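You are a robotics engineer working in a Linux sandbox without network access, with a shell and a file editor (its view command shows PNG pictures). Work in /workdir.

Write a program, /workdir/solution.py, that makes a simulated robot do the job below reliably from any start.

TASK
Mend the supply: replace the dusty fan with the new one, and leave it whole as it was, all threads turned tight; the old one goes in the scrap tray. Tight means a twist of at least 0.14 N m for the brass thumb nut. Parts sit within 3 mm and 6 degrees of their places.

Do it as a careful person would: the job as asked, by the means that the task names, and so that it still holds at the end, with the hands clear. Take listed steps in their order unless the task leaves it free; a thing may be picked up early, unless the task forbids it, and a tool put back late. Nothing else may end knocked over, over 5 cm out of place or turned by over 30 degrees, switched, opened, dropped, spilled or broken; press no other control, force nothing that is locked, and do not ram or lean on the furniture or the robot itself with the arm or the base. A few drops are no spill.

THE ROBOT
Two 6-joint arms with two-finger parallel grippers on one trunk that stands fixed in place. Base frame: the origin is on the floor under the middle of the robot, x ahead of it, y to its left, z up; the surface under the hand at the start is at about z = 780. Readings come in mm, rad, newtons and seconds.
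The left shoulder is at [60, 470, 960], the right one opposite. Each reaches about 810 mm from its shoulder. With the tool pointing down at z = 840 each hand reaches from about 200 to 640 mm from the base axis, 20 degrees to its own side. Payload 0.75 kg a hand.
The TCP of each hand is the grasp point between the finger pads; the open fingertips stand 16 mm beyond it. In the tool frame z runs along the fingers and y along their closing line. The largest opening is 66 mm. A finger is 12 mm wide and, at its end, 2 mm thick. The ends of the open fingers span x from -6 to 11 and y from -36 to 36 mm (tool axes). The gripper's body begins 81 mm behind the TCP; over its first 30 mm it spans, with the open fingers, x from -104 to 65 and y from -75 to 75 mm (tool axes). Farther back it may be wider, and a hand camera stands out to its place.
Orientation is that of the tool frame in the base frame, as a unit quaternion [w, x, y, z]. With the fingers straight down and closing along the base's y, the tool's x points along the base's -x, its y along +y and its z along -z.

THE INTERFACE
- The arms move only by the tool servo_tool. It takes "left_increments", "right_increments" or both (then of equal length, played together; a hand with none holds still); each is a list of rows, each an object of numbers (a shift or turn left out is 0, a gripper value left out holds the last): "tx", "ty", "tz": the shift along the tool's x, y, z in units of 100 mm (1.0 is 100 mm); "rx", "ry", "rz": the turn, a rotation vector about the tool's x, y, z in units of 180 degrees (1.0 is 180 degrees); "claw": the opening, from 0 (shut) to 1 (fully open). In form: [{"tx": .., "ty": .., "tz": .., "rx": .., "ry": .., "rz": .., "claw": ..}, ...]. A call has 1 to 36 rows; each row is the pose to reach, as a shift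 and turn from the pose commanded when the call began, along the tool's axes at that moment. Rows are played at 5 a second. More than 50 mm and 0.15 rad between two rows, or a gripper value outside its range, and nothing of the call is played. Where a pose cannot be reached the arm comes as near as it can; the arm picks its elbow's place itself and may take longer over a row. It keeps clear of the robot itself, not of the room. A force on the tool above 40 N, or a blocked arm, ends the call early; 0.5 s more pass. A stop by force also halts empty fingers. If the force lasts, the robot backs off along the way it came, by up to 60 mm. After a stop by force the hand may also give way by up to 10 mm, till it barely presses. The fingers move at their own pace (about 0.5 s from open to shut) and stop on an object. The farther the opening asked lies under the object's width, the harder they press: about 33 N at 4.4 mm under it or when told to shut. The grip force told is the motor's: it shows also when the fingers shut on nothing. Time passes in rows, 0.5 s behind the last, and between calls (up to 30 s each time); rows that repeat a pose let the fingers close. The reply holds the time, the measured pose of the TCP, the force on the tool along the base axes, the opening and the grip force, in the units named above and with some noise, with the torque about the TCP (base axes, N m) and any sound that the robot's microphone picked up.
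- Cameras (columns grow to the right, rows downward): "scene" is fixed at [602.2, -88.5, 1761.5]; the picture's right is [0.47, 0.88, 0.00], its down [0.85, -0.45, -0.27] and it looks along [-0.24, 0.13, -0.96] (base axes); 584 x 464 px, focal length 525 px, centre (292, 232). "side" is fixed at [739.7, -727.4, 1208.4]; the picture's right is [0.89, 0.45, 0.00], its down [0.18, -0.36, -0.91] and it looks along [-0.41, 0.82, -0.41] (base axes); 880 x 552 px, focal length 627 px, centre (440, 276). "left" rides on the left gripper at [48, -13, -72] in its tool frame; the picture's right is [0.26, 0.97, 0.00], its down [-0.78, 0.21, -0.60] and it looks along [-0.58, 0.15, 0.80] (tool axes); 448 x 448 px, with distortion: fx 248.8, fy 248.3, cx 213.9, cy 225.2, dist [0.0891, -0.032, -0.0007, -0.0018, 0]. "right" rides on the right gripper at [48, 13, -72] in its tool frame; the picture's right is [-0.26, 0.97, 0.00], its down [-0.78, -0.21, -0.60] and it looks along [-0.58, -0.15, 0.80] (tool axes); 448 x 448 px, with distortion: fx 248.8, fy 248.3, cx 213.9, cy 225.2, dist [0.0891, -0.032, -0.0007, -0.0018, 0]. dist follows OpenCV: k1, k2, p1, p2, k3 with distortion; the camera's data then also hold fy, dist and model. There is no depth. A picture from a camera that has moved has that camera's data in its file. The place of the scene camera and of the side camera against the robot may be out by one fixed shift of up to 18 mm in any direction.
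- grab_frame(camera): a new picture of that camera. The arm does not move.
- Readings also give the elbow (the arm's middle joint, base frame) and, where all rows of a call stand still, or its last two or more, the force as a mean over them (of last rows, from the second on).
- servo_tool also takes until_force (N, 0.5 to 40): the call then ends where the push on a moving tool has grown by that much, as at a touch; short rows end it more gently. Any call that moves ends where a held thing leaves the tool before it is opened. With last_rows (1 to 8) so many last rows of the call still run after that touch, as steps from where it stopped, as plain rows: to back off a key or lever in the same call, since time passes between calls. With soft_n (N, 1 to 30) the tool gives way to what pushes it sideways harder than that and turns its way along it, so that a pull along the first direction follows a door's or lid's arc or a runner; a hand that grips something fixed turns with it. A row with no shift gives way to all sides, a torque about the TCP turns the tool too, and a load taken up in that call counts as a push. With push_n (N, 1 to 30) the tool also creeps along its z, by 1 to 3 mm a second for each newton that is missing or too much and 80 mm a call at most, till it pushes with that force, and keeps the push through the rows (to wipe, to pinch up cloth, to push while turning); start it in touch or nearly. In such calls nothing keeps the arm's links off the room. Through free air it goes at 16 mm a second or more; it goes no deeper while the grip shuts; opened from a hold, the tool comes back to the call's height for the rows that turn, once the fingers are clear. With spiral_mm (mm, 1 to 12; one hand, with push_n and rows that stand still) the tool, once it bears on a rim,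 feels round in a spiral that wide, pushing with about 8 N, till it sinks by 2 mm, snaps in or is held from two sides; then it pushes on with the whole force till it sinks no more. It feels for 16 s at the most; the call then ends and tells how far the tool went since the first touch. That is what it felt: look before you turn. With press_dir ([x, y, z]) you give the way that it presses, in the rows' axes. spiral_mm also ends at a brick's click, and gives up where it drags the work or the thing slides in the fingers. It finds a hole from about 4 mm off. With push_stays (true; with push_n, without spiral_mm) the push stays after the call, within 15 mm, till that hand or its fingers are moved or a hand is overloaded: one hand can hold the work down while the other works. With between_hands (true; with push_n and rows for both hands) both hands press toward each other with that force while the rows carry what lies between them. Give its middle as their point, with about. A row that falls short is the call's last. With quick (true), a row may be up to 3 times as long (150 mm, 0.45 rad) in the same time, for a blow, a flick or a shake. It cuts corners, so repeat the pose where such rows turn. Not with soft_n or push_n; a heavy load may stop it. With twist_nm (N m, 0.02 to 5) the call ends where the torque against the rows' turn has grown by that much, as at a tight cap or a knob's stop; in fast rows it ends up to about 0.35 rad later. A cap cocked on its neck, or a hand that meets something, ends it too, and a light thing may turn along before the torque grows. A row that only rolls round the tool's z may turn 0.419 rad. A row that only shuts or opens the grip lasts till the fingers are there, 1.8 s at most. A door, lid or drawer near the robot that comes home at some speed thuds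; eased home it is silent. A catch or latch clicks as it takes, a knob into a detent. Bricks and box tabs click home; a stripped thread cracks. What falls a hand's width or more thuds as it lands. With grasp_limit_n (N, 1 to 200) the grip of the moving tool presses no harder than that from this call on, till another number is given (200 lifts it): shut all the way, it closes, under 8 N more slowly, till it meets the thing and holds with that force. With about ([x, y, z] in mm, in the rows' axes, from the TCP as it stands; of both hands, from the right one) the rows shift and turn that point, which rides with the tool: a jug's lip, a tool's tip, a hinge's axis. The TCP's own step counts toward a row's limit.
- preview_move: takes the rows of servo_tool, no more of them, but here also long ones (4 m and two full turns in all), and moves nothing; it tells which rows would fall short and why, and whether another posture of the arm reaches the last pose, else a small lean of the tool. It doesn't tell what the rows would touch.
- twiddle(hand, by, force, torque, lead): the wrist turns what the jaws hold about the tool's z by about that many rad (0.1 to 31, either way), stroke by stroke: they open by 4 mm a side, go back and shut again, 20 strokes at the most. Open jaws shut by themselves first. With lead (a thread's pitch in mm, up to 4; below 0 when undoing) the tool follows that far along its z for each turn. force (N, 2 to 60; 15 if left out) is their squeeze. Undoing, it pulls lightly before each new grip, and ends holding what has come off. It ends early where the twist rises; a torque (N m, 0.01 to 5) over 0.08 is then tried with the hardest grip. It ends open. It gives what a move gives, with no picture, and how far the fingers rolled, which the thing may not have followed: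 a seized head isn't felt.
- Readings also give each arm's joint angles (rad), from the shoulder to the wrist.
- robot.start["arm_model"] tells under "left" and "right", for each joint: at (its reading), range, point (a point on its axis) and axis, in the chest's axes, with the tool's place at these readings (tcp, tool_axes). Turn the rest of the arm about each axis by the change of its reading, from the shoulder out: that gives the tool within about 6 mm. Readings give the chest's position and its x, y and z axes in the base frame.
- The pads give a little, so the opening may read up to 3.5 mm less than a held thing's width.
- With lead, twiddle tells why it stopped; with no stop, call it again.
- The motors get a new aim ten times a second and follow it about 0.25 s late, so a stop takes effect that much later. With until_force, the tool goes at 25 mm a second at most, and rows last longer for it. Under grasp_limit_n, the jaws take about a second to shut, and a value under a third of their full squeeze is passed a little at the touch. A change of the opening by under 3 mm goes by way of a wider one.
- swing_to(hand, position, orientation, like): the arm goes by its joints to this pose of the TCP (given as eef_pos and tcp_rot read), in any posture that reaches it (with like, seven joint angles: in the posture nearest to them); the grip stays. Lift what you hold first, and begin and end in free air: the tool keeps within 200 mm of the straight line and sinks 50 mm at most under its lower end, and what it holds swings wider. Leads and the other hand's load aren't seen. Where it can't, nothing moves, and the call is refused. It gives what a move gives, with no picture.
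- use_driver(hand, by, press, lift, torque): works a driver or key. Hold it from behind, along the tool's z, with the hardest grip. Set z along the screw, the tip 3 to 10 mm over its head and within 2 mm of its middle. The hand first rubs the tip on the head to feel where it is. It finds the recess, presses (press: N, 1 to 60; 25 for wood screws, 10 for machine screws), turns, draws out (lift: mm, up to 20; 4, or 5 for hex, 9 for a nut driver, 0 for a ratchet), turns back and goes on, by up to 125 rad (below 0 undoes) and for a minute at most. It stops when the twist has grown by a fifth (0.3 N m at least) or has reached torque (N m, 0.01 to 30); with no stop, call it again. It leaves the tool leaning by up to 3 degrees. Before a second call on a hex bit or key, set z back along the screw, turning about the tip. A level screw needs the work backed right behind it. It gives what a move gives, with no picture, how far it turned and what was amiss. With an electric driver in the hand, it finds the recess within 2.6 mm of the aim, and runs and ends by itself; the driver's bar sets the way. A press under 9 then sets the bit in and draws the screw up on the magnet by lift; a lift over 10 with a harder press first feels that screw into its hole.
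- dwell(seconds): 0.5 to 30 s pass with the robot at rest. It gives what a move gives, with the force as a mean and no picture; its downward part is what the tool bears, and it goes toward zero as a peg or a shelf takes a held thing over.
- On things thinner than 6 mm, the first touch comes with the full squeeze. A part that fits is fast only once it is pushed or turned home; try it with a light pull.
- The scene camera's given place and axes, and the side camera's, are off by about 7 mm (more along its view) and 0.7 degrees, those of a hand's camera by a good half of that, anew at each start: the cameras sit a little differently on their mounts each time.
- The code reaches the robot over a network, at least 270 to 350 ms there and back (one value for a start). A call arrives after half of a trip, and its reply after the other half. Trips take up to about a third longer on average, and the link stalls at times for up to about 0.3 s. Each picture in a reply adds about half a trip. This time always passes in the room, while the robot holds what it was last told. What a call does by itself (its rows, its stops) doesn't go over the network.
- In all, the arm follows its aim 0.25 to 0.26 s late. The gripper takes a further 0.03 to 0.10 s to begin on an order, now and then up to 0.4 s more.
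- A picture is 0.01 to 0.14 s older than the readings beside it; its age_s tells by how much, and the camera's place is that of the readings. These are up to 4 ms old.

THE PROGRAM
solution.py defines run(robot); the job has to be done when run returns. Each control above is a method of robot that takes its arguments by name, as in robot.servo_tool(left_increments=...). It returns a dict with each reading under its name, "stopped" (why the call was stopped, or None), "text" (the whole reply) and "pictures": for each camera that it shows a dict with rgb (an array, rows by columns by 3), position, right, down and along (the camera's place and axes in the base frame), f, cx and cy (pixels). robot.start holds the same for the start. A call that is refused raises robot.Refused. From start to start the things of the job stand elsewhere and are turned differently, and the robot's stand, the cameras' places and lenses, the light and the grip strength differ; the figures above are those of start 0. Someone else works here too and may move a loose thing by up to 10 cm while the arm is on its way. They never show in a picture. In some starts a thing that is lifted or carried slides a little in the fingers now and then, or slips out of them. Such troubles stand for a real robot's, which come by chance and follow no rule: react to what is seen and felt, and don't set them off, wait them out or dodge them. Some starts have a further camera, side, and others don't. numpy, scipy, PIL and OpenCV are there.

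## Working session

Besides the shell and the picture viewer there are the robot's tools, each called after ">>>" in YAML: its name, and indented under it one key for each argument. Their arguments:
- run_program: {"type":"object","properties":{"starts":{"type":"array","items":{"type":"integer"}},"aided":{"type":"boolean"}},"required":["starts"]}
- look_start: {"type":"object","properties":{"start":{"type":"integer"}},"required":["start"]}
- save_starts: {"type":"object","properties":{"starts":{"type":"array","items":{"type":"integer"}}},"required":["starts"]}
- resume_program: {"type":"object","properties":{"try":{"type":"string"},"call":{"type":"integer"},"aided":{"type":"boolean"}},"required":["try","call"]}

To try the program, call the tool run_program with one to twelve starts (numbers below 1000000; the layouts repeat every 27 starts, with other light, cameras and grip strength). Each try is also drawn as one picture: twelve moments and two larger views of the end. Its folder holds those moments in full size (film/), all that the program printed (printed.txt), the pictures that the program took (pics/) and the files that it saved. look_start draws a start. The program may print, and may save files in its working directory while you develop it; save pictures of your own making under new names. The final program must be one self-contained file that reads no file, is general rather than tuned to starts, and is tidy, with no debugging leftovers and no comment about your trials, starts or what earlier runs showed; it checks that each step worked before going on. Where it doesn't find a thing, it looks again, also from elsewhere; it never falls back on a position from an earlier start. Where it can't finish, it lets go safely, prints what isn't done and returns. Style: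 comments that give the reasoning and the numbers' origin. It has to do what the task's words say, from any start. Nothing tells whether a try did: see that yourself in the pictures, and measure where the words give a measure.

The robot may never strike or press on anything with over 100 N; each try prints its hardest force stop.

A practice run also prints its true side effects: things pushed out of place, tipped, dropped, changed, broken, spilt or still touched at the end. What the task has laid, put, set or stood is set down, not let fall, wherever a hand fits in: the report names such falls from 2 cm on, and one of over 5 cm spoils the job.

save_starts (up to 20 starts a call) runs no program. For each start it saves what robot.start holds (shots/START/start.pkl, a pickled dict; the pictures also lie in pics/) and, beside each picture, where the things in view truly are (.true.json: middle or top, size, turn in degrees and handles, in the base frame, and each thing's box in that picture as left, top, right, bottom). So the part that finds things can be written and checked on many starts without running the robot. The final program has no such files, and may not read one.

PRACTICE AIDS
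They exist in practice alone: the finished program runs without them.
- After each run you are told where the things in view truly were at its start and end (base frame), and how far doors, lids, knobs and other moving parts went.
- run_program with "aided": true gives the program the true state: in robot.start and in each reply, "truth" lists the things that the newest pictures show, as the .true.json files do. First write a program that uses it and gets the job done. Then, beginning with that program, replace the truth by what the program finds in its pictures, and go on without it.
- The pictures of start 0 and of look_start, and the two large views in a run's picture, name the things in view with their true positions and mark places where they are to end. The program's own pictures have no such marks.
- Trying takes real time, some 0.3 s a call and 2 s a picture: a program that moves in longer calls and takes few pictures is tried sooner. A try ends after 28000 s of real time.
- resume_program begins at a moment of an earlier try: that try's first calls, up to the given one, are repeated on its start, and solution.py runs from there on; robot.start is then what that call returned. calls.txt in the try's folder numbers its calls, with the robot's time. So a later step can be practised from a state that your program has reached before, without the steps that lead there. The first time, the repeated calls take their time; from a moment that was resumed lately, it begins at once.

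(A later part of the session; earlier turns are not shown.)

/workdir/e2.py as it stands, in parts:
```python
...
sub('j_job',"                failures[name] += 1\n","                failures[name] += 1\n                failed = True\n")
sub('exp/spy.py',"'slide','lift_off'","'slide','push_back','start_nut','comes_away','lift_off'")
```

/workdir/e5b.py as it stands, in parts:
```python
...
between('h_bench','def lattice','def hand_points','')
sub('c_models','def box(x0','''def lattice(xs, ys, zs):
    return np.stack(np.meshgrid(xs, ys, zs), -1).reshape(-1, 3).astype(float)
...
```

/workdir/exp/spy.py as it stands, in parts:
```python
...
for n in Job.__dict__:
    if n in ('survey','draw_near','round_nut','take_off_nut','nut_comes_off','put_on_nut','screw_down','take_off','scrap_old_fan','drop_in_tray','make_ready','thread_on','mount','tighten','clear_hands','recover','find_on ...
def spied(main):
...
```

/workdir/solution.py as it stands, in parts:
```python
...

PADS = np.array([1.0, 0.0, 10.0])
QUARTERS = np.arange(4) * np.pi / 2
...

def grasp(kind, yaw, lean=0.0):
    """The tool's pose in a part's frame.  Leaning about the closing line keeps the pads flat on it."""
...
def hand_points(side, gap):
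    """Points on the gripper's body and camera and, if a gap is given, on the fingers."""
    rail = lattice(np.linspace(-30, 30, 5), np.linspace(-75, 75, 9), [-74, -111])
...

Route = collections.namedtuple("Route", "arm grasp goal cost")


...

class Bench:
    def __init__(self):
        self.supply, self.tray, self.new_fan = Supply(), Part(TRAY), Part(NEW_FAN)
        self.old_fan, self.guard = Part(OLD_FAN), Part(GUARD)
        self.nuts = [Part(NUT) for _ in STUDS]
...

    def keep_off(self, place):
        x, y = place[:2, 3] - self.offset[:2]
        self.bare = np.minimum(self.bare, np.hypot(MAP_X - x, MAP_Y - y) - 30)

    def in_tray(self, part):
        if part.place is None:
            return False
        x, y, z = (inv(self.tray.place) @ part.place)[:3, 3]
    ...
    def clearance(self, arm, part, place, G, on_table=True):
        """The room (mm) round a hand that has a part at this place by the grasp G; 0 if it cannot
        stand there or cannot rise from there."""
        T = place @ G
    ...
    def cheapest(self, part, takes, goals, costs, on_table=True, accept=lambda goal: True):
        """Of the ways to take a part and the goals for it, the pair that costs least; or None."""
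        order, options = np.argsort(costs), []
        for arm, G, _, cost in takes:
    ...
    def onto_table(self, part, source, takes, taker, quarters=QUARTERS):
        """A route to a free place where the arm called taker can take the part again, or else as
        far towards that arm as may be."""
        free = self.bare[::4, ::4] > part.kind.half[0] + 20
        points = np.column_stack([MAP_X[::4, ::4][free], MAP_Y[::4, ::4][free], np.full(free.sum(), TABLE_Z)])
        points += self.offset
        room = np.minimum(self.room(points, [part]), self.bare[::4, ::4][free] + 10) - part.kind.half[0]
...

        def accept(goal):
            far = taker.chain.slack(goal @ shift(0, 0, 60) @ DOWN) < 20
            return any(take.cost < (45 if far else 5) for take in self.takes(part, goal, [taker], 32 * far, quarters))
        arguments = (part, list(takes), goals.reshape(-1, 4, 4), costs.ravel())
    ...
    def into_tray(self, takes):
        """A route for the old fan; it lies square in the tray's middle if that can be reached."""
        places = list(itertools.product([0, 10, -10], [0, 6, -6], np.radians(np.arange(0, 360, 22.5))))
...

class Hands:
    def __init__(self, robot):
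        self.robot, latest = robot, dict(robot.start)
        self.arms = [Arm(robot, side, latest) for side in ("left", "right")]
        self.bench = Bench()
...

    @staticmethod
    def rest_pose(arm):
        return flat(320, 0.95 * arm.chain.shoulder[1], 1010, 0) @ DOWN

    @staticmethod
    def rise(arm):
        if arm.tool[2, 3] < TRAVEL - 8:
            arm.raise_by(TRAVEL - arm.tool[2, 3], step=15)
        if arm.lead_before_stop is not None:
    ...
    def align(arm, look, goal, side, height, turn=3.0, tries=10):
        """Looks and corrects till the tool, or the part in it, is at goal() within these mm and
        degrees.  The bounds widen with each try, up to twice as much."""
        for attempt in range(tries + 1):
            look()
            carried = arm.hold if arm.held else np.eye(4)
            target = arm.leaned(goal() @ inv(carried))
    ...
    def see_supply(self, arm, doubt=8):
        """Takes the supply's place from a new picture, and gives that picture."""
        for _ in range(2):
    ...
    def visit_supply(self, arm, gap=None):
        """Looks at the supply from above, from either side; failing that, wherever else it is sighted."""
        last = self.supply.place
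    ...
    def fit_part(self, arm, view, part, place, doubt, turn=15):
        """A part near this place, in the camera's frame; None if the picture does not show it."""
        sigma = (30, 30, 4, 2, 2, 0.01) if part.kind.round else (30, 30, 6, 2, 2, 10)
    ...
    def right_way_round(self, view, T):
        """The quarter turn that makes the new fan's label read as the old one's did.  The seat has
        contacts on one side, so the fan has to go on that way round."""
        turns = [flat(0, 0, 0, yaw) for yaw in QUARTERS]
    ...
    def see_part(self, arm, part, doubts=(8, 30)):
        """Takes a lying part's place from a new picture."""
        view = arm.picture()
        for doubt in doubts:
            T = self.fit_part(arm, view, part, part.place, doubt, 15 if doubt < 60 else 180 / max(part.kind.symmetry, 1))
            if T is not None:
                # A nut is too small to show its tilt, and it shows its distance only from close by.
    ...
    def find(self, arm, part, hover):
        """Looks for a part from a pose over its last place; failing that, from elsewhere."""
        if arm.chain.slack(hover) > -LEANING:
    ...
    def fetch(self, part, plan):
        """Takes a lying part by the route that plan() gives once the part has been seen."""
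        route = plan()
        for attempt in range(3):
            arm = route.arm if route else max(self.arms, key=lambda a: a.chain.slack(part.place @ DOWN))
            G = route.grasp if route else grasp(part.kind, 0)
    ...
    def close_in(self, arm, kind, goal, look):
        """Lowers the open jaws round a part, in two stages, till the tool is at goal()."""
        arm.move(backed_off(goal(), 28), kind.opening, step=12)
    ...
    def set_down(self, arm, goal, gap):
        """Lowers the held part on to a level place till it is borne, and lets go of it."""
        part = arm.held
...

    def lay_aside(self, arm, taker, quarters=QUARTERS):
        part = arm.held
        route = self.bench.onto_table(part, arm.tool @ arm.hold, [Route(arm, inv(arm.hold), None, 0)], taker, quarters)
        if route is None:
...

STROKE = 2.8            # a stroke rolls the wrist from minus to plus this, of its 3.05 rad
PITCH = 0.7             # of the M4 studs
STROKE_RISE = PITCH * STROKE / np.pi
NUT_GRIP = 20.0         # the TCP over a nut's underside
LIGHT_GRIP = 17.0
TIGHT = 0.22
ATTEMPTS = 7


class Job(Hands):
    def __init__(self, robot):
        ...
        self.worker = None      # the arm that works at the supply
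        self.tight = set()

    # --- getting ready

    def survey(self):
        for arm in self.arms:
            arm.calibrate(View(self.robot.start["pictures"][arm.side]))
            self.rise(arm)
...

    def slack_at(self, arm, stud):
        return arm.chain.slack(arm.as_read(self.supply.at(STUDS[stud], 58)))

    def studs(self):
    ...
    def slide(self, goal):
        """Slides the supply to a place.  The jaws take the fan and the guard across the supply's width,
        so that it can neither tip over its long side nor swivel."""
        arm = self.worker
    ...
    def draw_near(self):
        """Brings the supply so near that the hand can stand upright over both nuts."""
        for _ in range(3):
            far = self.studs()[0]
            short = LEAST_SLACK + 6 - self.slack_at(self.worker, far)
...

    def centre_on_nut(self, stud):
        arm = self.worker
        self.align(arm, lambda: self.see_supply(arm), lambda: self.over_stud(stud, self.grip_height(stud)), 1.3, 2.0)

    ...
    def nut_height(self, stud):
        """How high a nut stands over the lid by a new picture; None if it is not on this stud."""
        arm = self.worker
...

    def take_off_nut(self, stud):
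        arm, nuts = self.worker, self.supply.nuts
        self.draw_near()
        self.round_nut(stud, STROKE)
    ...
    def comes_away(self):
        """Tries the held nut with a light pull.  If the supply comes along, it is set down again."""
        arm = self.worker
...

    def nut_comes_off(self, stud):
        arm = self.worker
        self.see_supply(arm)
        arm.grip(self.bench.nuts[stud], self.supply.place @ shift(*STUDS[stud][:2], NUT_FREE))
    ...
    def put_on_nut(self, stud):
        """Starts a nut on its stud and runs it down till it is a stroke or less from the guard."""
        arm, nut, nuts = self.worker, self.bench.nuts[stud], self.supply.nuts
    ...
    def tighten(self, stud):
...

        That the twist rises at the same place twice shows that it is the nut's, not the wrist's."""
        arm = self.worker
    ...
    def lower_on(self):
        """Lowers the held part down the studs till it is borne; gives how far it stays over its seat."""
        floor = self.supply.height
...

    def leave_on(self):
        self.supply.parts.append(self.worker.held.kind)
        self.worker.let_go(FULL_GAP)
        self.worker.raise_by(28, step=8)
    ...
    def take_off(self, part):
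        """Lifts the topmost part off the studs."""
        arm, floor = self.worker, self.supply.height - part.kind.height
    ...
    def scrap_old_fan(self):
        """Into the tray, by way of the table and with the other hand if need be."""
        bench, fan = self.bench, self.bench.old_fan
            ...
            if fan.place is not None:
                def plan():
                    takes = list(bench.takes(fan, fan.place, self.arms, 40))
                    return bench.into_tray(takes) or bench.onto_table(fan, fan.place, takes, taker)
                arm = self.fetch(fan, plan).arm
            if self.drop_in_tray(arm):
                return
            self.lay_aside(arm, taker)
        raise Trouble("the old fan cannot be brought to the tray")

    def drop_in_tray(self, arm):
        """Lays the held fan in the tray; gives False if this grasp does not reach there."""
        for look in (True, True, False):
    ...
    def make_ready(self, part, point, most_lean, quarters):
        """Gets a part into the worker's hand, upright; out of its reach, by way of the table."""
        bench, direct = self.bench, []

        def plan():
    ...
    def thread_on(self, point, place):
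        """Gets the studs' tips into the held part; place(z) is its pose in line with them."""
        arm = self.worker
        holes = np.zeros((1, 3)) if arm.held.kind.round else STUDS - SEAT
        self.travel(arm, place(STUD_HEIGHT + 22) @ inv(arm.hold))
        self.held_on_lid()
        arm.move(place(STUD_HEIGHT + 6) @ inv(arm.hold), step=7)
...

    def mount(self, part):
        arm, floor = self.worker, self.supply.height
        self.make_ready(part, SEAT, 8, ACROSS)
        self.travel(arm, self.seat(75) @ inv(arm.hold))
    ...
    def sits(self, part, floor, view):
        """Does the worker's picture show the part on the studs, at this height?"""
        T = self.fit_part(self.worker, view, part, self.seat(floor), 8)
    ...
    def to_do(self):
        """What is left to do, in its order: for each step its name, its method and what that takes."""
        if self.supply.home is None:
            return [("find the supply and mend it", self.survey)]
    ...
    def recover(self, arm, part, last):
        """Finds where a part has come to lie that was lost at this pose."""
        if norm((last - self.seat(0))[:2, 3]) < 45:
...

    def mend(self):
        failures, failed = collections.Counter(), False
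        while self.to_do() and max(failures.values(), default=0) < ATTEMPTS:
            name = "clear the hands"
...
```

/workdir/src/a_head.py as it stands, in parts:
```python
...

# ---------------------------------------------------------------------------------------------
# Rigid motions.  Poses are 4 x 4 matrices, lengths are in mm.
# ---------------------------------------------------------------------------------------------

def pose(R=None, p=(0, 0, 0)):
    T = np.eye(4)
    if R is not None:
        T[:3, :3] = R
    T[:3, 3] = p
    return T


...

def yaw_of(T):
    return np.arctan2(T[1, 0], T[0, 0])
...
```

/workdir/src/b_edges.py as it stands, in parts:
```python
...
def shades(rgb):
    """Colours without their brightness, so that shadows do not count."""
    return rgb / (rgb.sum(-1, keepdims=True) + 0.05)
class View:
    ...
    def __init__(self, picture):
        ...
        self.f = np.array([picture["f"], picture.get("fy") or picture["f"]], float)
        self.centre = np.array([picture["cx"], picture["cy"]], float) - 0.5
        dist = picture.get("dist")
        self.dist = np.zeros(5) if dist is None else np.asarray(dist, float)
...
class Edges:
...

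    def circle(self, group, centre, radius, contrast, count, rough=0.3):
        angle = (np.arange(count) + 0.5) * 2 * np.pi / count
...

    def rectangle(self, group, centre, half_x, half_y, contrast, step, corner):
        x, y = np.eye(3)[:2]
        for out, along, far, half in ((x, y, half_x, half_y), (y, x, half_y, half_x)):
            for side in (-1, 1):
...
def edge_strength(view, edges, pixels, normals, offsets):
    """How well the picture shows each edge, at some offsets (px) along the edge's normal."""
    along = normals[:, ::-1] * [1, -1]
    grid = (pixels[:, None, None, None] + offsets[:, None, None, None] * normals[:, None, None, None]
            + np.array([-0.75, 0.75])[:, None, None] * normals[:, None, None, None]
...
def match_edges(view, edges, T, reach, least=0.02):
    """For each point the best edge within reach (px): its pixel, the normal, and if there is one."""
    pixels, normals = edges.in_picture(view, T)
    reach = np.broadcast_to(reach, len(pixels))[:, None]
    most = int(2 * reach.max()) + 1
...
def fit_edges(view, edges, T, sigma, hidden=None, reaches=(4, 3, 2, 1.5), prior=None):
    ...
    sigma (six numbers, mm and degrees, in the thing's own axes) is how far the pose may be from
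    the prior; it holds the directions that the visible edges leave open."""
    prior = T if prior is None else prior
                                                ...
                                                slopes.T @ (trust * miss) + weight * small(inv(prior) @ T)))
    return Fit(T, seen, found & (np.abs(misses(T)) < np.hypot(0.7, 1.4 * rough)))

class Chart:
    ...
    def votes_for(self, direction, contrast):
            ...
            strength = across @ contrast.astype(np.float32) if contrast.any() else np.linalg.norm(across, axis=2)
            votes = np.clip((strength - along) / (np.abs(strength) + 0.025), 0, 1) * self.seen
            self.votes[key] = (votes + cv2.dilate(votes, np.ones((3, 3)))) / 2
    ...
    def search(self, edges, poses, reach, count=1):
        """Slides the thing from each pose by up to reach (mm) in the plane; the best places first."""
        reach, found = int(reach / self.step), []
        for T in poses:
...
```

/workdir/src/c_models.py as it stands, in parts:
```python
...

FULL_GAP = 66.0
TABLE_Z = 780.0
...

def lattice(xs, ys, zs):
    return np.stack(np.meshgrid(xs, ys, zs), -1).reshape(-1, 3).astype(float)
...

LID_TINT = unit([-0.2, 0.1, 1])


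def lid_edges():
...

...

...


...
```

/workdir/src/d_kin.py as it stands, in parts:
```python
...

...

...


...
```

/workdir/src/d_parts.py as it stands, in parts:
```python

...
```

```bash
cd /workdir && sed -i 's/0.12 at most on the wood/0.14 at most on the wood/; s/(0, 1, -1), 0.16))/(0, 1, -1), 0.18))/' src/d_parts.py && grep -A200 DROP runs/022_start118/trace.txt | grep "part \|xx [sf]\|close_in\|fetch" | head -24 | sed -e 's/  */ /g' | cut -c1-170; python3 -c "
from dev import *
showfits([('022_start118',n) for n in (188,190,192,194)],s=1,cols=4)"
```

```text
 170 326.4 xx scrap_old_fan the dusty fan slipped out of the right hand
 177 336.1 part dusty fan 0.21 at [444.5 -82.7 780. ] -140 tcp [ 50.3 -79.7 149.1] err [-1.5 0.7 -1.4] [('y fan', [439.0, -87.0, 790.0], -144.0, 180)]
 179 339.3 fetch dusty fan 
 182 345.1 part dusty fan 0.17 at [432.9 -91.9 780. ] -140 tcp [-15.1 -0.5 135.1] err [-0. 2.3 2.9] [('y fan', [439.0, -87.0, 790.0], -144.0, 180)]
 186 353.4 part dusty fan 0.68 at [437.8 -88. 780. ] -140 tcp [ 6. -0.2 83.3] err [-0.5 1.5 -0.1] [('y fan', [439.0, -87.0, 790.0], -144.0, 180)]
 186 353.4 close_in R 
 188 357.1 part dusty fan 0.38 at [439.2 -88.2 780. ] -140 tcp [ 0.7 -2.3 46.7] err [-0.6 0.7 -1. ] [('y fan', [439.0, -87.0, 790.0], -144.0, 180)]
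 190 360.4 xx see_part the dusty fan is not to be seen
 190 360.4 xx close_in the dusty fan is not to be seen
 190 360.4 xx fetch the dusty fan is not to be seen
 190 360.4 xx scrap_old_fan the dusty fan is not to be seen
 194 370.5 fetch dusty fan 
 197 376.3 part dusty fan 0.81 at [430.3 -93.4 780. ] -140 tcp [-10.9 1.8 135.5] err [0.5 2.4 4.8] [('y fan', [439.0, -87.0, 790.0], -144.0, 180)]
 201 384.6 part dusty fan 0.64 at [437.2 -88. 780. ] -140 tcp [ 8.3 -2.4 83.9] err [-0.1 1.6 0.3] [('y fan', [439.0, -87.0, 790.0], -144.0, 180)]
 201 384.6 close_in R 
 203 388.3 part dusty fan 0.37 at [439.4 -87.8 780. ] -140 tcp [ 1.3 -2. 48.3] err [-0.3 0.8 -1. ] [('y fan', [439.0, -87.0, 790.0], -144.0, 180)]
 205 391.5 xx see_part the dusty fan is not to be seen
 205 391.5 xx close_in the dusty fan is not to be seen
 205 391.5 xx fetch the dusty fan is not to be seen
 205 391.5 xx scrap_old_fan the dusty fan is not to be seen
 209 401.6 fetch dusty fan 
 212 407.4 part dusty fan 0.80 at [430. -94.1 780. ] -140 tcp [-11.4 1.6 135.2] err [1.4 2.4 4.7] [('y fan', [439.0, -87.0, 790.0], -144.0, 180)]
 216 415.5 part dusty fan 0.72 at [437.7 -88. 780. ] -140 tcp [ 9.4 -1.1 79.9] err [0.2 1.5 0.2] [('y fan', [439.0, -87.0, 790.0], -144.0, 180)]
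 216 415.5 close_in R 
```

```bash
cd /workdir && cp -r src src_before_tidy && cat > astsame.py <<'E'
import ast,glob,sys,difflib
def code(d):
    t=ast.parse(''.join(open(f).read() for f in sorted(glob.glob(d+'/*.py'))))
    for n in ast.walk(t):
        if isinstance(n,(ast.Module,ast.FunctionDef,ast.ClassDef)) and ast.get_docstring(n) is not None: n.body=n.body[1:] or [ast.Pass()]
    return ast.unparse(t).split('\n')
for l in difflib.unified_diff(code(sys.argv[1]),code('src'),lineterm='',n=0):
    if not l.startswith('@@'): print(l[:200])
E
python3 - <<'E'
from ed import *
s=open('src/a_head.py').read()
open('src/a_head.py','w').write('''"""Mends the supply: takes off both thumb nuts, the guard and the dusty fan, lays that fan in the
scrap tray, puts on the new fan, the guard and the nuts, and tightens the nuts.

The arms are soft, and their readings are out by some mm and degrees, while a part goes on the
studs only from about 1 mm off.  So nothing is done by the readings alone.  The scene camera only
tells where to point a hand camera.  That one shows the thing and the fingers in one picture, and
every grasp and every fit is steered by it.  Things are found by fitting their edges to a picture.

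What is left to do is worked out anew from the supply's state after each step (Job.to_do).  A step
that fails its check raises Trouble; the hands are then cleared, whatever was lost is looked for,
and the list is taken up again.

Lengths are in mm, and angles in rad unless degrees are named.  The robot's figures come from its
description; the things' sizes and colours, and the joints' friction, are measured.
"""

'''+s)
sub('a_head','# Rigid motions.  Poses are 4 x 4 matrices, lengths are in mm.','# Rigid motions.  Poses are 4 x 4 matrices.')

# ---- b_edges
sub('b_edges','''    """Colours without their brightness, so that shadows do not count."""''','''    """Colours without their brightness, so that shadows do not count.  The 0.05 calms the grain in the dark."""''')
sub('b_edges','''float) - 0.5
''','''float) - 0.5     # counted from a pixel's middle
''')
sub('b_edges','''    def circle(self, group,''','''    def circle(self, group,''')
sub('b_edges','''    def rectangle(self, group, centre, half_x, half_y, contrast, step, corner):
''','''    def rectangle(self, group, centre, half_x, half_y, contrast, step, corner):
        """Four sides that leave out so many mm at each corner, where they are rounded."""
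''')
sub('b_edges','''    """How well the picture shows each edge, at some offsets (px) along the edge's normal."""''','''    """How well the picture shows each edge, at some offsets (px) along the edge's normal.

    The step in colour is taken over 1.5 px, about the lenses' blur, as a mean over 3 px of the edge."""''')
sub('b_edges','''    """For each point the best edge within reach (px): its pixel, the normal, and if there is one."""''','''    """For each point the best edge within reach (px): its pixel, the normal, and if there is one.

    A step under least is the camera's grain.  A parabola through the peak places the edge between pixels."""''')
sub('b_edges','''    the prior; it holds the directions that the visible edges leave open."""''','''    the prior; it holds the directions that the visible edges leave open.  The edges are sought
    anew within each of the reaches (px), and four Gauss-Newton steps follow each time."""''')
sub('b_edges','''    return Fit(T, seen, found & (np.abs(misses(T))''','''    # A sharp edge is placed to about 0.3 px, so one that is 0.7 px off is another edge.
    return Fit(T, seen, found & (np.abs(misses(T))''')
sub('b_edges','''            votes = np.clip((strength - along)''','''            # Beyond the grain (0.025) a strong edge has no more say than a faint one.
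            votes = np.clip((strength - along)''')
sub('b_edges','''        """Slides the thing from each pose by up to reach (mm) in the plane; the best places first."""''','''        """Slides the thing from each pose by up to reach (mm) in the plane; the best places first.
        Places within 4 cells of each other lead to the same fit, and count as one."""''')

# ---- c_models
between('c_models','FULL_GAP = 66.0','def lattice(','''FULL_GAP = 66.0                 # the gripper's largest opening
TABLE_Z = 780.0                 # the table's top, from the robot's description

# The things' sizes, measured in close pictures.  The lid's frame has its origin in the middle of
# the lid's top, and x along the lid towards the fan.
LID_HEIGHT = 50.0
LID_HALF = (75.0, 43.0)
SEAT = np.array([25.0, 0.0, 0.0])                           # where the fan's middle belongs
STUDS = np.array([[5.0, -20.0, 0.0], [45.0, 20.0, 0.0]])    # through two opposite corners of the fan
STUD_HEIGHT = 35.0
HALF = 25.0                                                 # of the side of a fan and of the guard
FAN_HEIGHT, GUARD_HEIGHT, NUT_HEIGHT = 20.0, 7.0, 14.0
NUT_RADIUS = 10.0
NUT_SEATED, NUT_FREE = 27.0, 31.0       # a nut's underside over the lid: on the guard, and at the thread's start
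TRAY_HALF, TRAY_HEIGHT, TRAY_FLOOR = (65.0, 55.0), 28.0, 4.0


''')
sub('c_models','''LID_TINT = unit([-0.2, 0.1, 1])
''','''LID_TINT = unit([-0.2, 0.1, 1])     # the grey lid less the wood
''')
sub('c_models','''    """The lid's rim is rounded, and the light decides where its edge appears, to about 0.5 mm."""''','''    """Eight slots of 2.4 x 56 mm, four screws and the rim.  The rim is rounded, and the light
    decides where its edge appears, to about 0.5 mm."""''')
sub('c_models','''def fan_edges(eye, tint):
''','''def fan_edges(eye, tint):
    """The frame, which differs from the wood by this tint, and the round label on the hub."""
''')
sub('c_models','''    """Beyond an edge of the grille the eye sees either its wall, which is darker, or whatever lies
    under the guard.  Where it sees only a sliver of wall, the two edges run into each other."""''','''    """The frame and the grille: two rings and a cross of bars.

    Beyond an edge of the grille the eye sees either its wall, which is darker, or whatever lies
    under the guard.  Where it sees only a sliver of wall, the two edges run into each other."""''')
sub('c_models','''    """The outline of a thumb nut's head, and its hole, as seen from the point eye.  From nearly
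    straight above, the wall is a mere sliver, and the top's rim is the outline all round."""''','''    """The outline of a thumb nut's head, and its hole, as seen from the point eye.

    The knurled head has a mean radius of 9.7 mm and stands on a collar of 4 mm.  From nearly
    straight above, the wall is a mere sliver, and the top's rim is the outline all round."""''')
sub('c_models','''OPENING = Edges().circle("top", (0, 0, 0), 22.35, LIGHTER, 56)
''','''OPENING = Edges().circle("top", (0, 0, 0), 22.35, LIGHTER, 56)     # the dark disc in the bare seat
''')
sub('c_models','''    """The three edges that outline each fingertip, in the tool's frame."""''','''    """The three edges that outline each fingertip, in the tool's frame, as the hand cameras show them."""''')
sub('c_models','''    """The hand camera in the tool's frame: 50 mm off the axis, 15 degrees round it, 72 mm back."""''','''    """The hand camera in the tool's frame, as described: 50 mm off the axis, 15 degrees round it, 72 mm back."""''')

# ---- d_kin
sub('d_kin','''    """Forward and inverse kinematics of one arm, from the model that the robot gives."""
''','''    """Forward and inverse kinematics of one arm, from the model that the robot gives.

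    The six joints are the waist, the shoulder, the elbow, the forearm's roll, the wrist's pitch and
    the hand's roll; the model's seventh has no axis."""
''')
sub('d_kin','''min(1, 0.3 / np.abs(step).max())''','''min(1, 0.3 / np.abs(step).max())        # a longer step may end in another posture''')
sub('d_kin','''def difference(A, B):
    """From pose B to pose A: the shift and the rotation vector, in the axes that they are given in."""
    return np.concatenate([A[:3, 3] - B[:3, 3], rotvec(A[:3, :3] @ B[:3, :3].T)])


def moved(T, d):
    """The pose that lies by the difference d from T."""
    return pose(rot(d[3:]) @ T[:3, :3], T[:3, 3] + d[:3])
''','')
s=open('src/d_kin.py').read().rstrip('\n')+'\n\n'; open('src/e_0kin.py','w').write(s)
import os; os.remove('src/d_kin.py')
sub('a_head','''def yaw_of(T):''','''def difference(A, B):
    """From pose B to pose A: the shift and the rotation vector, in the axes that they are given in."""
    return np.concatenate([A[:3, 3] - B[:3, 3], rotvec(A[:3, :3] @ B[:3, :3].T)])


def moved(T, d):
    """The pose that lies by the difference d from T."""
    return pose(rot(d[3:]) @ T[:3, :3], T[:3, 3] + d[:3])


def yaw_of(T):''')

# ---- d_parts
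sub('d_parts','''
class Kind:
    """A kind of loose thing.  Its origin is the middle of its underside."""
''','''
# ---------------------------------------------------------------------------------------------
# The loose things in a hand camera's picture
# ---------------------------------------------------------------------------------------------

class Kind:
    """A kind of loose thing.  Its origin is the middle of its underside.

    It looks the same in as many turns as symmetry says (0: in any).  edges gives its edges as seen
    from a point."""
''')
sub('d_parts','''32.0 if self.round else FULL_GAP''','''32.0 if self.round else FULL_GAP     # 6 mm to spare on each side of a nut''')
sub('d_parts','''    def refined(self, view, T, hidden, sigma, prior):
''','''    def refined(self, view, T, hidden, sigma, prior):
        """The fit next to T.  The worst group of edges counts for half of the score, as a wrong
        thing often fits all groups but one."""
''')
sub('d_parts','''        and turn (degrees) of it.  sigma is as for fit_edges."""''','''        and turn (degrees, in steps of 5) of it.  sigma is as for fit_edges."""''')
sub('d_parts','''    """The print on the hub of a fan at T in the camera's frame: 4 cells to the mm, without shadows."""''','''    """The print on the hub of a fan at T in the camera's frame: 4 cells to the mm, without shadows.
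    Only dark strokes under 3 mm wide are kept, within 8.3 mm of the middle, clear of the label's rim."""''')
between('d_parts','# Green less blue is','# The fans have one','''# The grips are as deep as they can be with the fingertips 2 mm or more clear of what a part lies on.
# In shades, green less blue is about 0.24 on brass and 0.14 at most on the wood.
NUT_TOP = drum(0, 6, NUT_HEIGHT, NUT_HEIGHT)
NUT = Kind("thumb nut", NUT_RADIUS, NUT_HEIGHT, nut_edges, 0, 8.5, (NUT_TOP, (0, 1, -1), 0.18))
HELD_NUT = Kind("thumb nut", NUT_RADIUS, NUT_HEIGHT, lambda eye: nut_edges(eye, True), 0)
GUARD = Kind("guard", HALF, GUARD_HEIGHT, guard_edges, 4, 7.0)
''')
sub('d_parts','# The grips are as deep as they can be with the fingertips 2 mm or more clear of what a part lies on.','# The fingertips stand 5 mm beyond the middle of the pads, and so stay 2 mm or more over what a part lies on.')
E
python3 astsame.py src_before_tidy | grep -c . 
```

```text
127
```

```bash
cd /workdir && mv src/f_lid.py src/e_lid.py && mv src/g_scene.py src/f_scene.py && mv src/e_0kin.py src/g_0kin.py && mv src/e_arm.py src/g_arm.py && python3 - <<'E'
from ed import *
sub('d_parts','and so stay 2 mm or more over what a part lies on.','so they stay clear of what a part lies on.')
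# ---- lid
sub('e_lid','''SURE = 0.9
''','''SURE = 0.9      # no wrong fit scores this well, so the search can end there
''')
sub('e_lid','''        """The edges that can be seen with the lid at T, and the mask of what hides the lid."""''','''        """The edges that can be seen with the lid at T, and the mask of what hides the lid.
        Nuts, studs and the stack of fan and guard hide 1 mm more than their size."""''')
sub('e_lid','''            neighbours = [self.refined''','''            # The best fit may have slipped by one slot.
            neighbours = [self.refined''')
sub('e_lid','''        """The best places within reach (mm) of the guess, in turn by the lid and by its top part."""''','''        """The best places within reach (mm) of the guess, in turn by the lid and by its top part.
        A wide search also allows for the scene camera's 12 degrees and for 20 mm in height."""''')
# ---- scene
sub('f_scene','''CELL = 2.5
MAP_X, MAP_Y''','''CELL = 2.5      # mm; about a pixel of the scene camera.  The map spans what the arms can reach.
MAP_X, MAP_Y''')
sub('f_scene','''    """The picture redrawn on the level plane at this height over the table; black where it ends."""''','''    """The picture redrawn on the level plane at this height over the table, and which cells it shows."""''')
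sub('f_scene','''def fan_pattern(x, y):
''','''def fan_pattern(x, y):
    """The new fan's frame is blue, its blades and hub only half as much so."""
''')
sub('f_scene','''    """Where a pattern shows most strongly with a correlation of at least this much, or None."""''','''    """Where a pattern shows most strongly with a correlation of at least this much, or None.

    The pattern reaches half (mm) from its middle and repeats after period (degrees).  Faint things
    in the wood can correlate as well as the real one, so the contrast counts too."""''')
sub('f_scene','''    The floor has nearly the wood's colour, but not its grain.  The table stands square to the robot."""''','''    The middle of the map is mostly table, and gives its colour and grain.  The floor has nearly the
    wood's colour, but under half of its grain.  The table stands square to the robot."""''')

# ---- arm
between('g_arm','TIP = 15.2','class Arm:','''TIP = 15.2                                  # from the TCP to the fingers' ends
TICK = 2 * np.pi / 4096                     # the step in which the joints are read
MOST_ROLL = 3.03                            # the last joint's range, less its friction
LEAST_SLACK = 12.0                          # an arm that is stretched further has no say over its reach

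# How far the aim must lead each joint before it turns, downwards and upwards in its angle: its
# friction and, at the shoulder and the elbow, the arm's weight.  These change with posture and
# load, so they are learnt on the way, by up to LEAD_ROOM.
LEAD = np.array([[-2.5, -35, -12, -3, -4, -3], [2.5, -5, -4, 3, 3, 3]]) / 1000
LEAD_ROOM = np.array([6, 40, 0, 16, 16, 10]) / 1000


''')
sub('g_arm','''class Arm:
''','''class Arm:
    """There are three poses of the tool: the aim that it was given, what the joints read, and the
    true one, which is the reading corrected by what the hand camera has shown."""

''')
sub('g_arm','''        self.robot, self.side, self.latest = robot, side, latest
''','''        self.robot, self.side = robot, side
        self.latest = latest                    # the newest readings; both arms share them
''')
sub('g_arm','''        """Plays the poses as rows.  Gives why they did not all run, or None."""''','''        """Plays the poses as rows.  Gives why they did not all run, or None.

        A row may be 50 mm and 0.15 rad long, or 0.419 rad if it only rolls; a call has 36 at most."""''')
sub('g_arm','''            if self.held and self.gap < 2''','''            # The pads give by up to 3.5 mm; jaws that shut further have lost their part.
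            if self.held and self.gap < 2''')
sub('g_arm','''    def pose_for(self, aims):
''','''    def pose_for(self, aims):
        """The aim for some joint angles, kept just inside their ranges so that no row falls short."""
''')
sub('g_arm','''        """Changes the leads of the joints that turned these ways and ended short by so much."""''','''        """Changes the leads of the joints that turned these ways and ended short by so much.

        A joint sticks and slips, so only about half of a miss is believed; less of it goes to the
        lead for the other way.  A joint that did not start at all needs 3 ticks more at least."""''')
sub('g_arm','''        rolls whichever way keeps its last joint within range."""''','''        rolls whichever way keeps its last joint within range.  Gives how far that joint should
        turn ahead, and the angles.  With the easing, the longest step is 1.25 of the mean."""''')
sub('g_arm','''        """To a true pose, as near as the soft joints get at one go (2 to 3 mm)."""''','''        """To a true pose, as near as the soft joints get at one go (2 to 3 mm), by step mm in a row.
        free says that the way is through free air, so that a stop means trouble."""''')
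sub('g_arm','''        """Moves the tool by a few mm, with as few joints as will do.
''','''        """Moves the tool by a small difference, with as few joints as will do; a miss in z that is
        under height is left as it is.
''')
sub('g_arm','''    def roll_rows(self, start, angle):
''','''    @staticmethod
    def roll_rows(start, angle):
''')
sub('g_arm','''        """Rolls by an angle in steps, or till the twist has grown by the torque; gives whether it has."""''','''        """Rolls by an angle in steps, with the hardest grip, or till the twist has grown by the
        torque (N m); gives whether it has."""''')
sub('g_arm','''    def set_gap(self, gap):
''','''    def set_gap(self, gap):
        """Three rows and the half second behind them give the jaws time for their whole way."""
''')
sub('g_arm','''        """Shuts the jaws on a part that lies at this place.  They centre it and square it up."""''','''        """Shuts the jaws on a part that lies at this place.  They centre it and square it up, and
        their opening then reads about 1 mm under its width."""''')
sub('g_arm','''    def picture(self):
''','''    def picture(self):
        """A new picture.  While the fingers have not been seen well, it also serves to calibrate."""
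''')
sub('g_arm','''        """Finds the tool in the camera's frame from the outline of the open fingers."""''','''        """Finds the tool in the camera's frame from the outline of the open fingers.  The camera
        sits up to 12 mm off its described place along its view, and 10 mm across."""''')

# ---- bench
between('h_bench','PADS = np.array','def grasp(','''PADS = np.array([1.0, 0.0, 10.0])       # the middle of where the fingers grip, in the tool's frame
QUARTERS = np.arange(4) * np.pi / 2
ACROSS = QUARTERS[1::2]                 # the hand's turns in which the jaws close along the lid's length


''')
sub('h_bench','''    """Points on the gripper's body and camera and, if a gap is given, on the fingers."""''','''    """Points on the gripper's body, by its described span, on its camera and, if a gap is given, on
    the fingers."""''')
sub('h_bench','''Route = collections.namedtuple("Route", "arm grasp goal cost")
''','''# A way to take a part and, once that is known, where to put it.  A degree of lean is the unit of cost.
Route = collections.namedtuple("Route", "arm grasp goal cost")
''')
sub('h_bench','''class Bench:
''','''class Bench:
    """The things of the job, and the table that they stand on."""

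''')
sub('h_bench','''    def keep_off(self, place):
''','''    def keep_off(self, place):
        """Takes a spot of a fan's size off the bare table."""
''')
sub('h_bench','''    def in_tray(self, part):
''','''    def in_tray(self, part):
        """A fan's middle cannot be nearer than 20 mm to the tray's rim, unless it lies on it."""
''')
sub('h_bench','''        stand there or cannot rise from there."""''','''        stand there or cannot rise from there.  The margins allow for the readings' errors."""''')
sub('h_bench','''        """The ways to take a part that lies at this place; a degree of lean costs 1, and so does
        a mm by which the pads stand off the middle of its side."""''','''        """The ways to take a part that lies at this place, leaning by up to so many degrees, and
        with the pads so many mm off its middle.  Leaning, a long roll, under 14 mm of room and a
        nearly stretched arm each make the hand less exact, and cost for it."""''')
sub('h_bench','''        """Of the ways to take a part and the goals for it, the pair that costs least; or None."""''','''        """Of the ways to take a part and the goals for it, the pair that costs least; or None.
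        Testing a pair takes time, so goals that are plainly out of reach are sorted out first."""''')
sub('h_bench','''        far towards that arm as may be."""''','''        far towards that arm as may be.

        Free means 28 mm round the part, for a finger and the map's error.  Best is a place with
        55 mm round it, well within the taker's reach, and near to where the part comes from."""''')
sub('h_bench','''        def accept(goal):
''','''        def accept(goal):
            """The taker stands upright there or, if it is too far for that, leans 32 degrees at most."""
''')
sub('h_bench','''        """A route for the old fan; it lies square in the tray's middle if that can be reached."""''','''        """A route for the old fan; it lies square in the tray's middle if that can be reached, and
        else turned or a little off, which still leaves the fingers room to open."""''')

# ---- hands
sub('i_hands','''class Hands:
''','''class Hands:
    """Both arms at the bench.  One works at a time, while the other rests before its shoulder."""

''')
sub('i_hands','''    def rise(arm):
''','''    def rise(arm):
        """Up to the height for travel.  After a stop, a swing on the spot makes the leads good again."""
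''')
sub('i_hands','''        degrees.  The bounds widen with each try, up to twice as much."""''','''        degrees.  The bounds widen with each try, up to twice as much.

        A fine correction tilts the tool, so a miss of over 7 mm or a tilt that has built up takes a
        full move.  Joints that break free overshoot, so a correction aims 15 % short."""''')
sub('i_hands','''        """Takes the supply's place from a new picture, and gives that picture."""''','''        """Takes the supply's place from a new picture, and gives that picture.  It is light and
        stands loose, so any touch may have moved it.  Wrong fits score 0.65 at most."""''')
sub('i_hands','''        """Looks at the supply from above, from either side; failing that, wherever else it is sighted."""''','''        """Looks at the supply from either side, from where the whole lid is in the picture; failing
        that, wherever else it is sighted."""''')
sub('i_hands','''        """A part near this place, in the camera's frame; None if the picture does not show it."""''','''        """A part within doubt (mm) and turn (degrees) of this place, in the camera's frame; or None.
        It has to lie level at that height, as far as the readings' errors (16 mm, 9 degrees) tell."""''')
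sub('i_hands','''        contacts on one side, so the fan has to go on that way round."""''','''        contacts on one side, so the fan has to go on that way round.  The right turn leads the others
        by 0.25 or more in a clear picture; a blurred one leaves the turn as it was."""''')
sub('i_hands','''        """Takes a lying part's place from a new picture."""''','''        """Takes a lying part's place from a new picture.  One that was moved far may have any turn."""''')
sub('i_hands','''        """Looks for a part from a pose over its last place; failing that, from elsewhere."""''','''        """Looks for a part from a pose over its last place.  It may have been moved by 100 mm, or
        have rolled; so failing that, from the scene camera and from two rings round that place."""''')
sub('i_hands','''        """Takes a lying part by the route that plan() gives once the part has been seen."""''','''        """Takes a lying part by the route that plan() gives once the part has been seen.

        It is seen from 115 mm, where the picture takes in any likely error, and then from 65 mm;
        each look may change the best route, even to the other arm."""''')
sub('i_hands','for attempt in range(3):\n            arm = route.arm if','for _ in range(3):\n            arm = route.arm if')
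sub('i_hands','''        """Lowers the open jaws round a part, in two stages, till the tool is at goal()."""''','''        """Lowers the open jaws round a part till the tool is at goal().  The look between the two
        stages comes while the fingertips are still over the part's top."""''')
sub('i_hands','''        """Lowers the held part on to a level place till it is borne, and lets go of it."""''','''        """Lowers the held part on to a level place till it is borne, lets go, and sees that it lies there."""''')
sub('i_hands','''    def lay_aside(self, arm, taker, quarters=QUARTERS):
''','''    def lay_aside(self, arm, taker, quarters=QUARTERS):
        """Lays the held part on the table for the arm called taker, which will take it in one of these turns."""
''')

# ---- job
between('j_job','STROKE = 2.8','class Job(','''STROKE = 2.8            # a stroke rolls the wrist from minus to plus this, of its 3.05 rad
PITCH = 0.7             # of the M4 studs
STROKE_RISE = PITCH * STROKE / np.pi
NUT_GRIP = 20.0         # the TCP over a nut's underside; the fingertips then clear the guard by 5 mm
LIGHT_GRIP = 17.0       # this opening asked on a nut presses with some 15 N, and lets it centre itself
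TIGHT = 0.22            # N m: the 0.14 that is asked, and 0.08 for the wrist's friction in the reading
ATTEMPTS = 7            # for each step


''')
sub('j_job','''        self.tight = set()
''','''        self.tight = set()      # the studs whose nuts have been tightened
''')
sub('j_job','''    def survey(self):
''','''    def survey(self):
        """Clears the scene camera's view, finds the things in it, and then the supply from close by."""
''')
sub('j_job','''    def slack_at(self, arm, stud):
''','''    def slack_at(self, arm, stud):
        """The arm's slack with its hand upright over a stud, as high as it has to lift a nut there."""
''')
sub('j_job','''        so that it can neither tip over its long side nor swivel."""''','''        so that it can neither tip over its long side nor swivel.  They may lean a little for reach."""''')
sub('j_job','''        """Brings the supply so near that the hand can stand upright over both nuts."""''','''        """Brings the supply so near that the hand can stand upright over both nuts, with 8 mm to
        spare for the drift that the work brings."""''')
sub('j_job','''    def centre_on_nut(self, stud):
''','''    def centre_on_nut(self, stud):
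        """Jaws that shut off the nut's axis push the supply aside by as much, and wobble it as they turn."""
''')
sub('j_job','''        """How high a nut stands over the lid by a new picture; None if it is not on this stud."""''','''        """How high a nut stands over the lid by a new picture, to 1.2 mm; None if it is not on this stud."""''')
sub('j_job','''    def take_off_nut(self, stud):
''','''    def take_off_nut(self, stud):
        """The thread holds for 4 mm, or seven strokes.  From then on each stroke ends with a light pull."""
''')
sub('j_job','''        """Tries the held nut with a light pull.  If the supply comes along, it is set down again."""''','''        """Tries the held nut with a pull of 9 mm.  It is free if it gains 3.5 mm on the lid, over twice
        the picture's error; else the supply has come along, and is set down again."""''')
sub('j_job','''    def nut_comes_off(self, stud):
''','''    def nut_comes_off(self, stud):
        """Ends holding the nut, or with the jaws open round it."""
''')
sub('j_job','''        """Starts a nut on its stud and runs it down till it is a stroke or less from the guard."""''','''        """Starts a nut on its stud, sees that it stays there, and runs it down till it is a stroke or
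        less from the guard."""''')
sub('j_job','''        That the twist rises at the same place twice shows that it is the nut's, not the wrist's."""''','''        The wrist's friction alone can pass for 0.06 N m, so the guard is felt for with 0.12.  That
        the twist rises at the same place twice shows that it is the nut's.  It grows by 0.29 N m for
        each rad, so backing off by 0.9 rad takes it all out, and the stop's delay adds little in
        steps of 0.05 rad.  A picture then has to show the nut down on the guard."""''')
sub('j_job','''        """Lowers the held part down the studs till it is borne; gives how far it stays over its seat."""''','''        """Lowers the held part down the studs, the last 4 mm by touch; gives how far it stays over its seat."""''')
sub('j_job','''    def leave_on(self):
''','''    def leave_on(self):
        """Lets go of the part on the studs, and draws the fingers up clear of it."""
''')
sub('j_job','''        """Lifts the topmost part off the studs."""''','''        """Lifts the topmost part off the studs.  On the way it notes how the old fan's label reads."""''')
sub('j_job','''        """Into the tray, by way of the table and with the other hand if need be."""''','''        """Into the tray, by way of the table and with the other hand if need be.  At 40 degrees of
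        lean the gripper's body comes down to the table."""''')
sub('j_job','''        """Lays the held fan in the tray; gives False if this grasp does not reach there."""''','''        """Lays the held fan in the tray, after two looks at that; gives False if this grasp does not
        reach there.  Between the tray's walls the jaws open by no more than 4.5 mm a side."""''')
sub('j_job','def drop_in_tray','def lay_in_tray'); sub('j_job','self.drop_in_tray','self.lay_in_tray'); sub('exp/spy.py','drop_in_tray','lay_in_tray')
sub('j_job','''        """Gets the studs' tips into the held part; place(z) is its pose in line with them."""''','''        """Gets the studs' tips into the held part; place(z) is its pose in line with them.

        The tips are round and find the holes from about 1 mm off, so the part is aligned to half of
        that, 3 mm over them, and tapped down.  It is on if the picture shows it clearly under the
        tips and not beside them.  After two misses the aim goes round a ring of 1 mm."""''')
sub('j_job','''    def mount(self, part):
''','''    def mount(self, part):
        """Puts the new fan or the guard on the studs, and sees that it sits."""
''')
sub('j_job','''        """Does the worker's picture show the part on the studs, at this height?"""''','''        """Does the worker's picture show the part on the studs, at this height?  The bounds are the
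        holes' play and twice the picture's error."""''')
sub('j_job','''        """What is left to do, in its order: for each step its name, its method and what that takes."""''','''        """What is left to do, in its order: for each step its name, its method and what that takes.
        Both nuts are run down before either is tightened, so that the guard lies flat."""''')
sub('j_job','''        """Finds where a part has come to lie that was lost at this pose."""''','''        """Finds where a part has come to lie that was lost at this pose: back in its place if that
        was over the studs, or on the table, or else somewhere on the supply."""''')
sub('j_job','''    def mend(self):
''','''    def mend(self):
        """Works through the steps till none is left or one has failed too often, and parks the arms."""
''')
E
./build.sh src/z_run.py; ./lint.sh; awk 'length>120{print FILENAME": "FNR": "length}' solution.py; wc -l solution.py
python3 - <<'E'
import ast,glob
def defs(d):
    t=ast.parse(''.join(open(f).read() for f in sorted(glob.glob(d+'/*.py'))))
    for n in ast.walk(t):
        if isinstance(n,(ast.Module,ast.FunctionDef,ast.ClassDef)) and ast.get_docstring(n) is not None: n.body=n.body[1:] or [ast.Pass()]
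    return set(ast.unparse(t).split('\n'))
a,b=defs('src_before_tidy'),defs('src')
for l in sorted(a-b): print('-',l.strip()[:150])
for l in sorted(b-a): print('+',l.strip()[:150])
E
```

```text
undefined attrs {'sum'}
undefined names {'refusal', 'collections', 'itertools', 'contextlib', 'cv2', 'Rotation', 'trouble', 'np'}
unused {'run'}
solution.py: 1545: 121
solution.py: 2008: 123
2194 solution.py
- if self.drop_in_tray(arm):
- for attempt in range(3):
- self.robot, self.side, self.latest = (robot, side, latest)
- def drop_in_tray(self, arm):
- def roll_rows(self, start, angle):
- GUARD = Kind('guard', HALF, GUARD_HEIGHT, guard_edges, 4, pads=7.0)
- NUT = Kind('thumb nut', NUT_RADIUS, NUT_HEIGHT, nut_edges, 0, 8.5, (drum(0, 6, NUT_HEIGHT, NUT_HEIGHT), (0, 1, -1), 0.18))
+ if self.lay_in_tray(arm):
+ self.latest = latest
+ self.robot, self.side = (robot, side)
+ def lay_in_tray(self, arm):
+ def roll_rows(start, angle):
+ GUARD = Kind('guard', HALF, GUARD_HEIGHT, guard_edges, 4, 7.0)
+ NUT = Kind('thumb nut', NUT_RADIUS, NUT_HEIGHT, nut_edges, 0, 8.5, (NUT_TOP, (0, 1, -1), 0.18))
+ NUT_TOP = drum(0, 6, NUT_HEIGHT, NUT_HEIGHT)
```

```bash
cd /workdir && sed -n '1545p;2008p' solution.py && python3 - <<'E'
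from ed import *
sub('i_hands','''            T = self.fit_part(arm, view, part, part.place, doubt, 15 if doubt < 60 else 180 / max(part.kind.symmetry, 1))
''','''            turn = 15 if doubt < 60 else 180 / max(part.kind.symmetry, 1)
            T = self.fit_part(arm, view, part, part.place, doubt, turn)
''')
sub('j_job','''        def plan():
            direct[:] = [bench.onto_supply(part, bench.takes(part, part.place, [self.worker], most_lean, quarters), point)]
            return direct[0] or bench.onto_table(part, part.place, bench.takes(part, part.place, self.arms, 40),
                                                 self.worker, quarters)
        for _ in range(5):
            arm = self.fetch(part, plan).arm
            if direct[0]:
                return
            self.lay_aside(arm, self.worker, quarters)
''','''        def plan():
            direct = bench.takes(part, part.place, [self.worker], most_lean, quarters)
            others = bench.takes(part, part.place, self.arms, 40)
            return (bench.onto_supply(part, direct, point)
                    or bench.onto_table(part, part.place, others, self.worker, quarters))
        for _ in range(5):
            route = self.fetch(part, plan)
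            if route.goal[2, 3] > TABLE_Z + LID_HEIGHT:
                return
            self.lay_aside(route.arm, self.worker, quarters)
''')
sub('j_job','''        bench, direct = self.bench, []
''','''        bench = self.bench
''')
sub('e_lid',"A wide search also allows for the scene camera's 12 degrees and for 20 mm in height.","A wide search also allows for 12 degrees of turn and 20 mm of height.")
E
./build.sh src/z_run.py; awk 'length>120{print FILENAME": "FNR": "length}' solution.py
```

```text
            T = self.fit_part(arm, view, part, part.place, doubt, 15 if doubt < 60 else 180 / max(part.kind.symmetry, 1))
            direct[:] = [bench.onto_supply(part, bench.takes(part, part.place, [self.worker], most_lean, quarters), point)]
```

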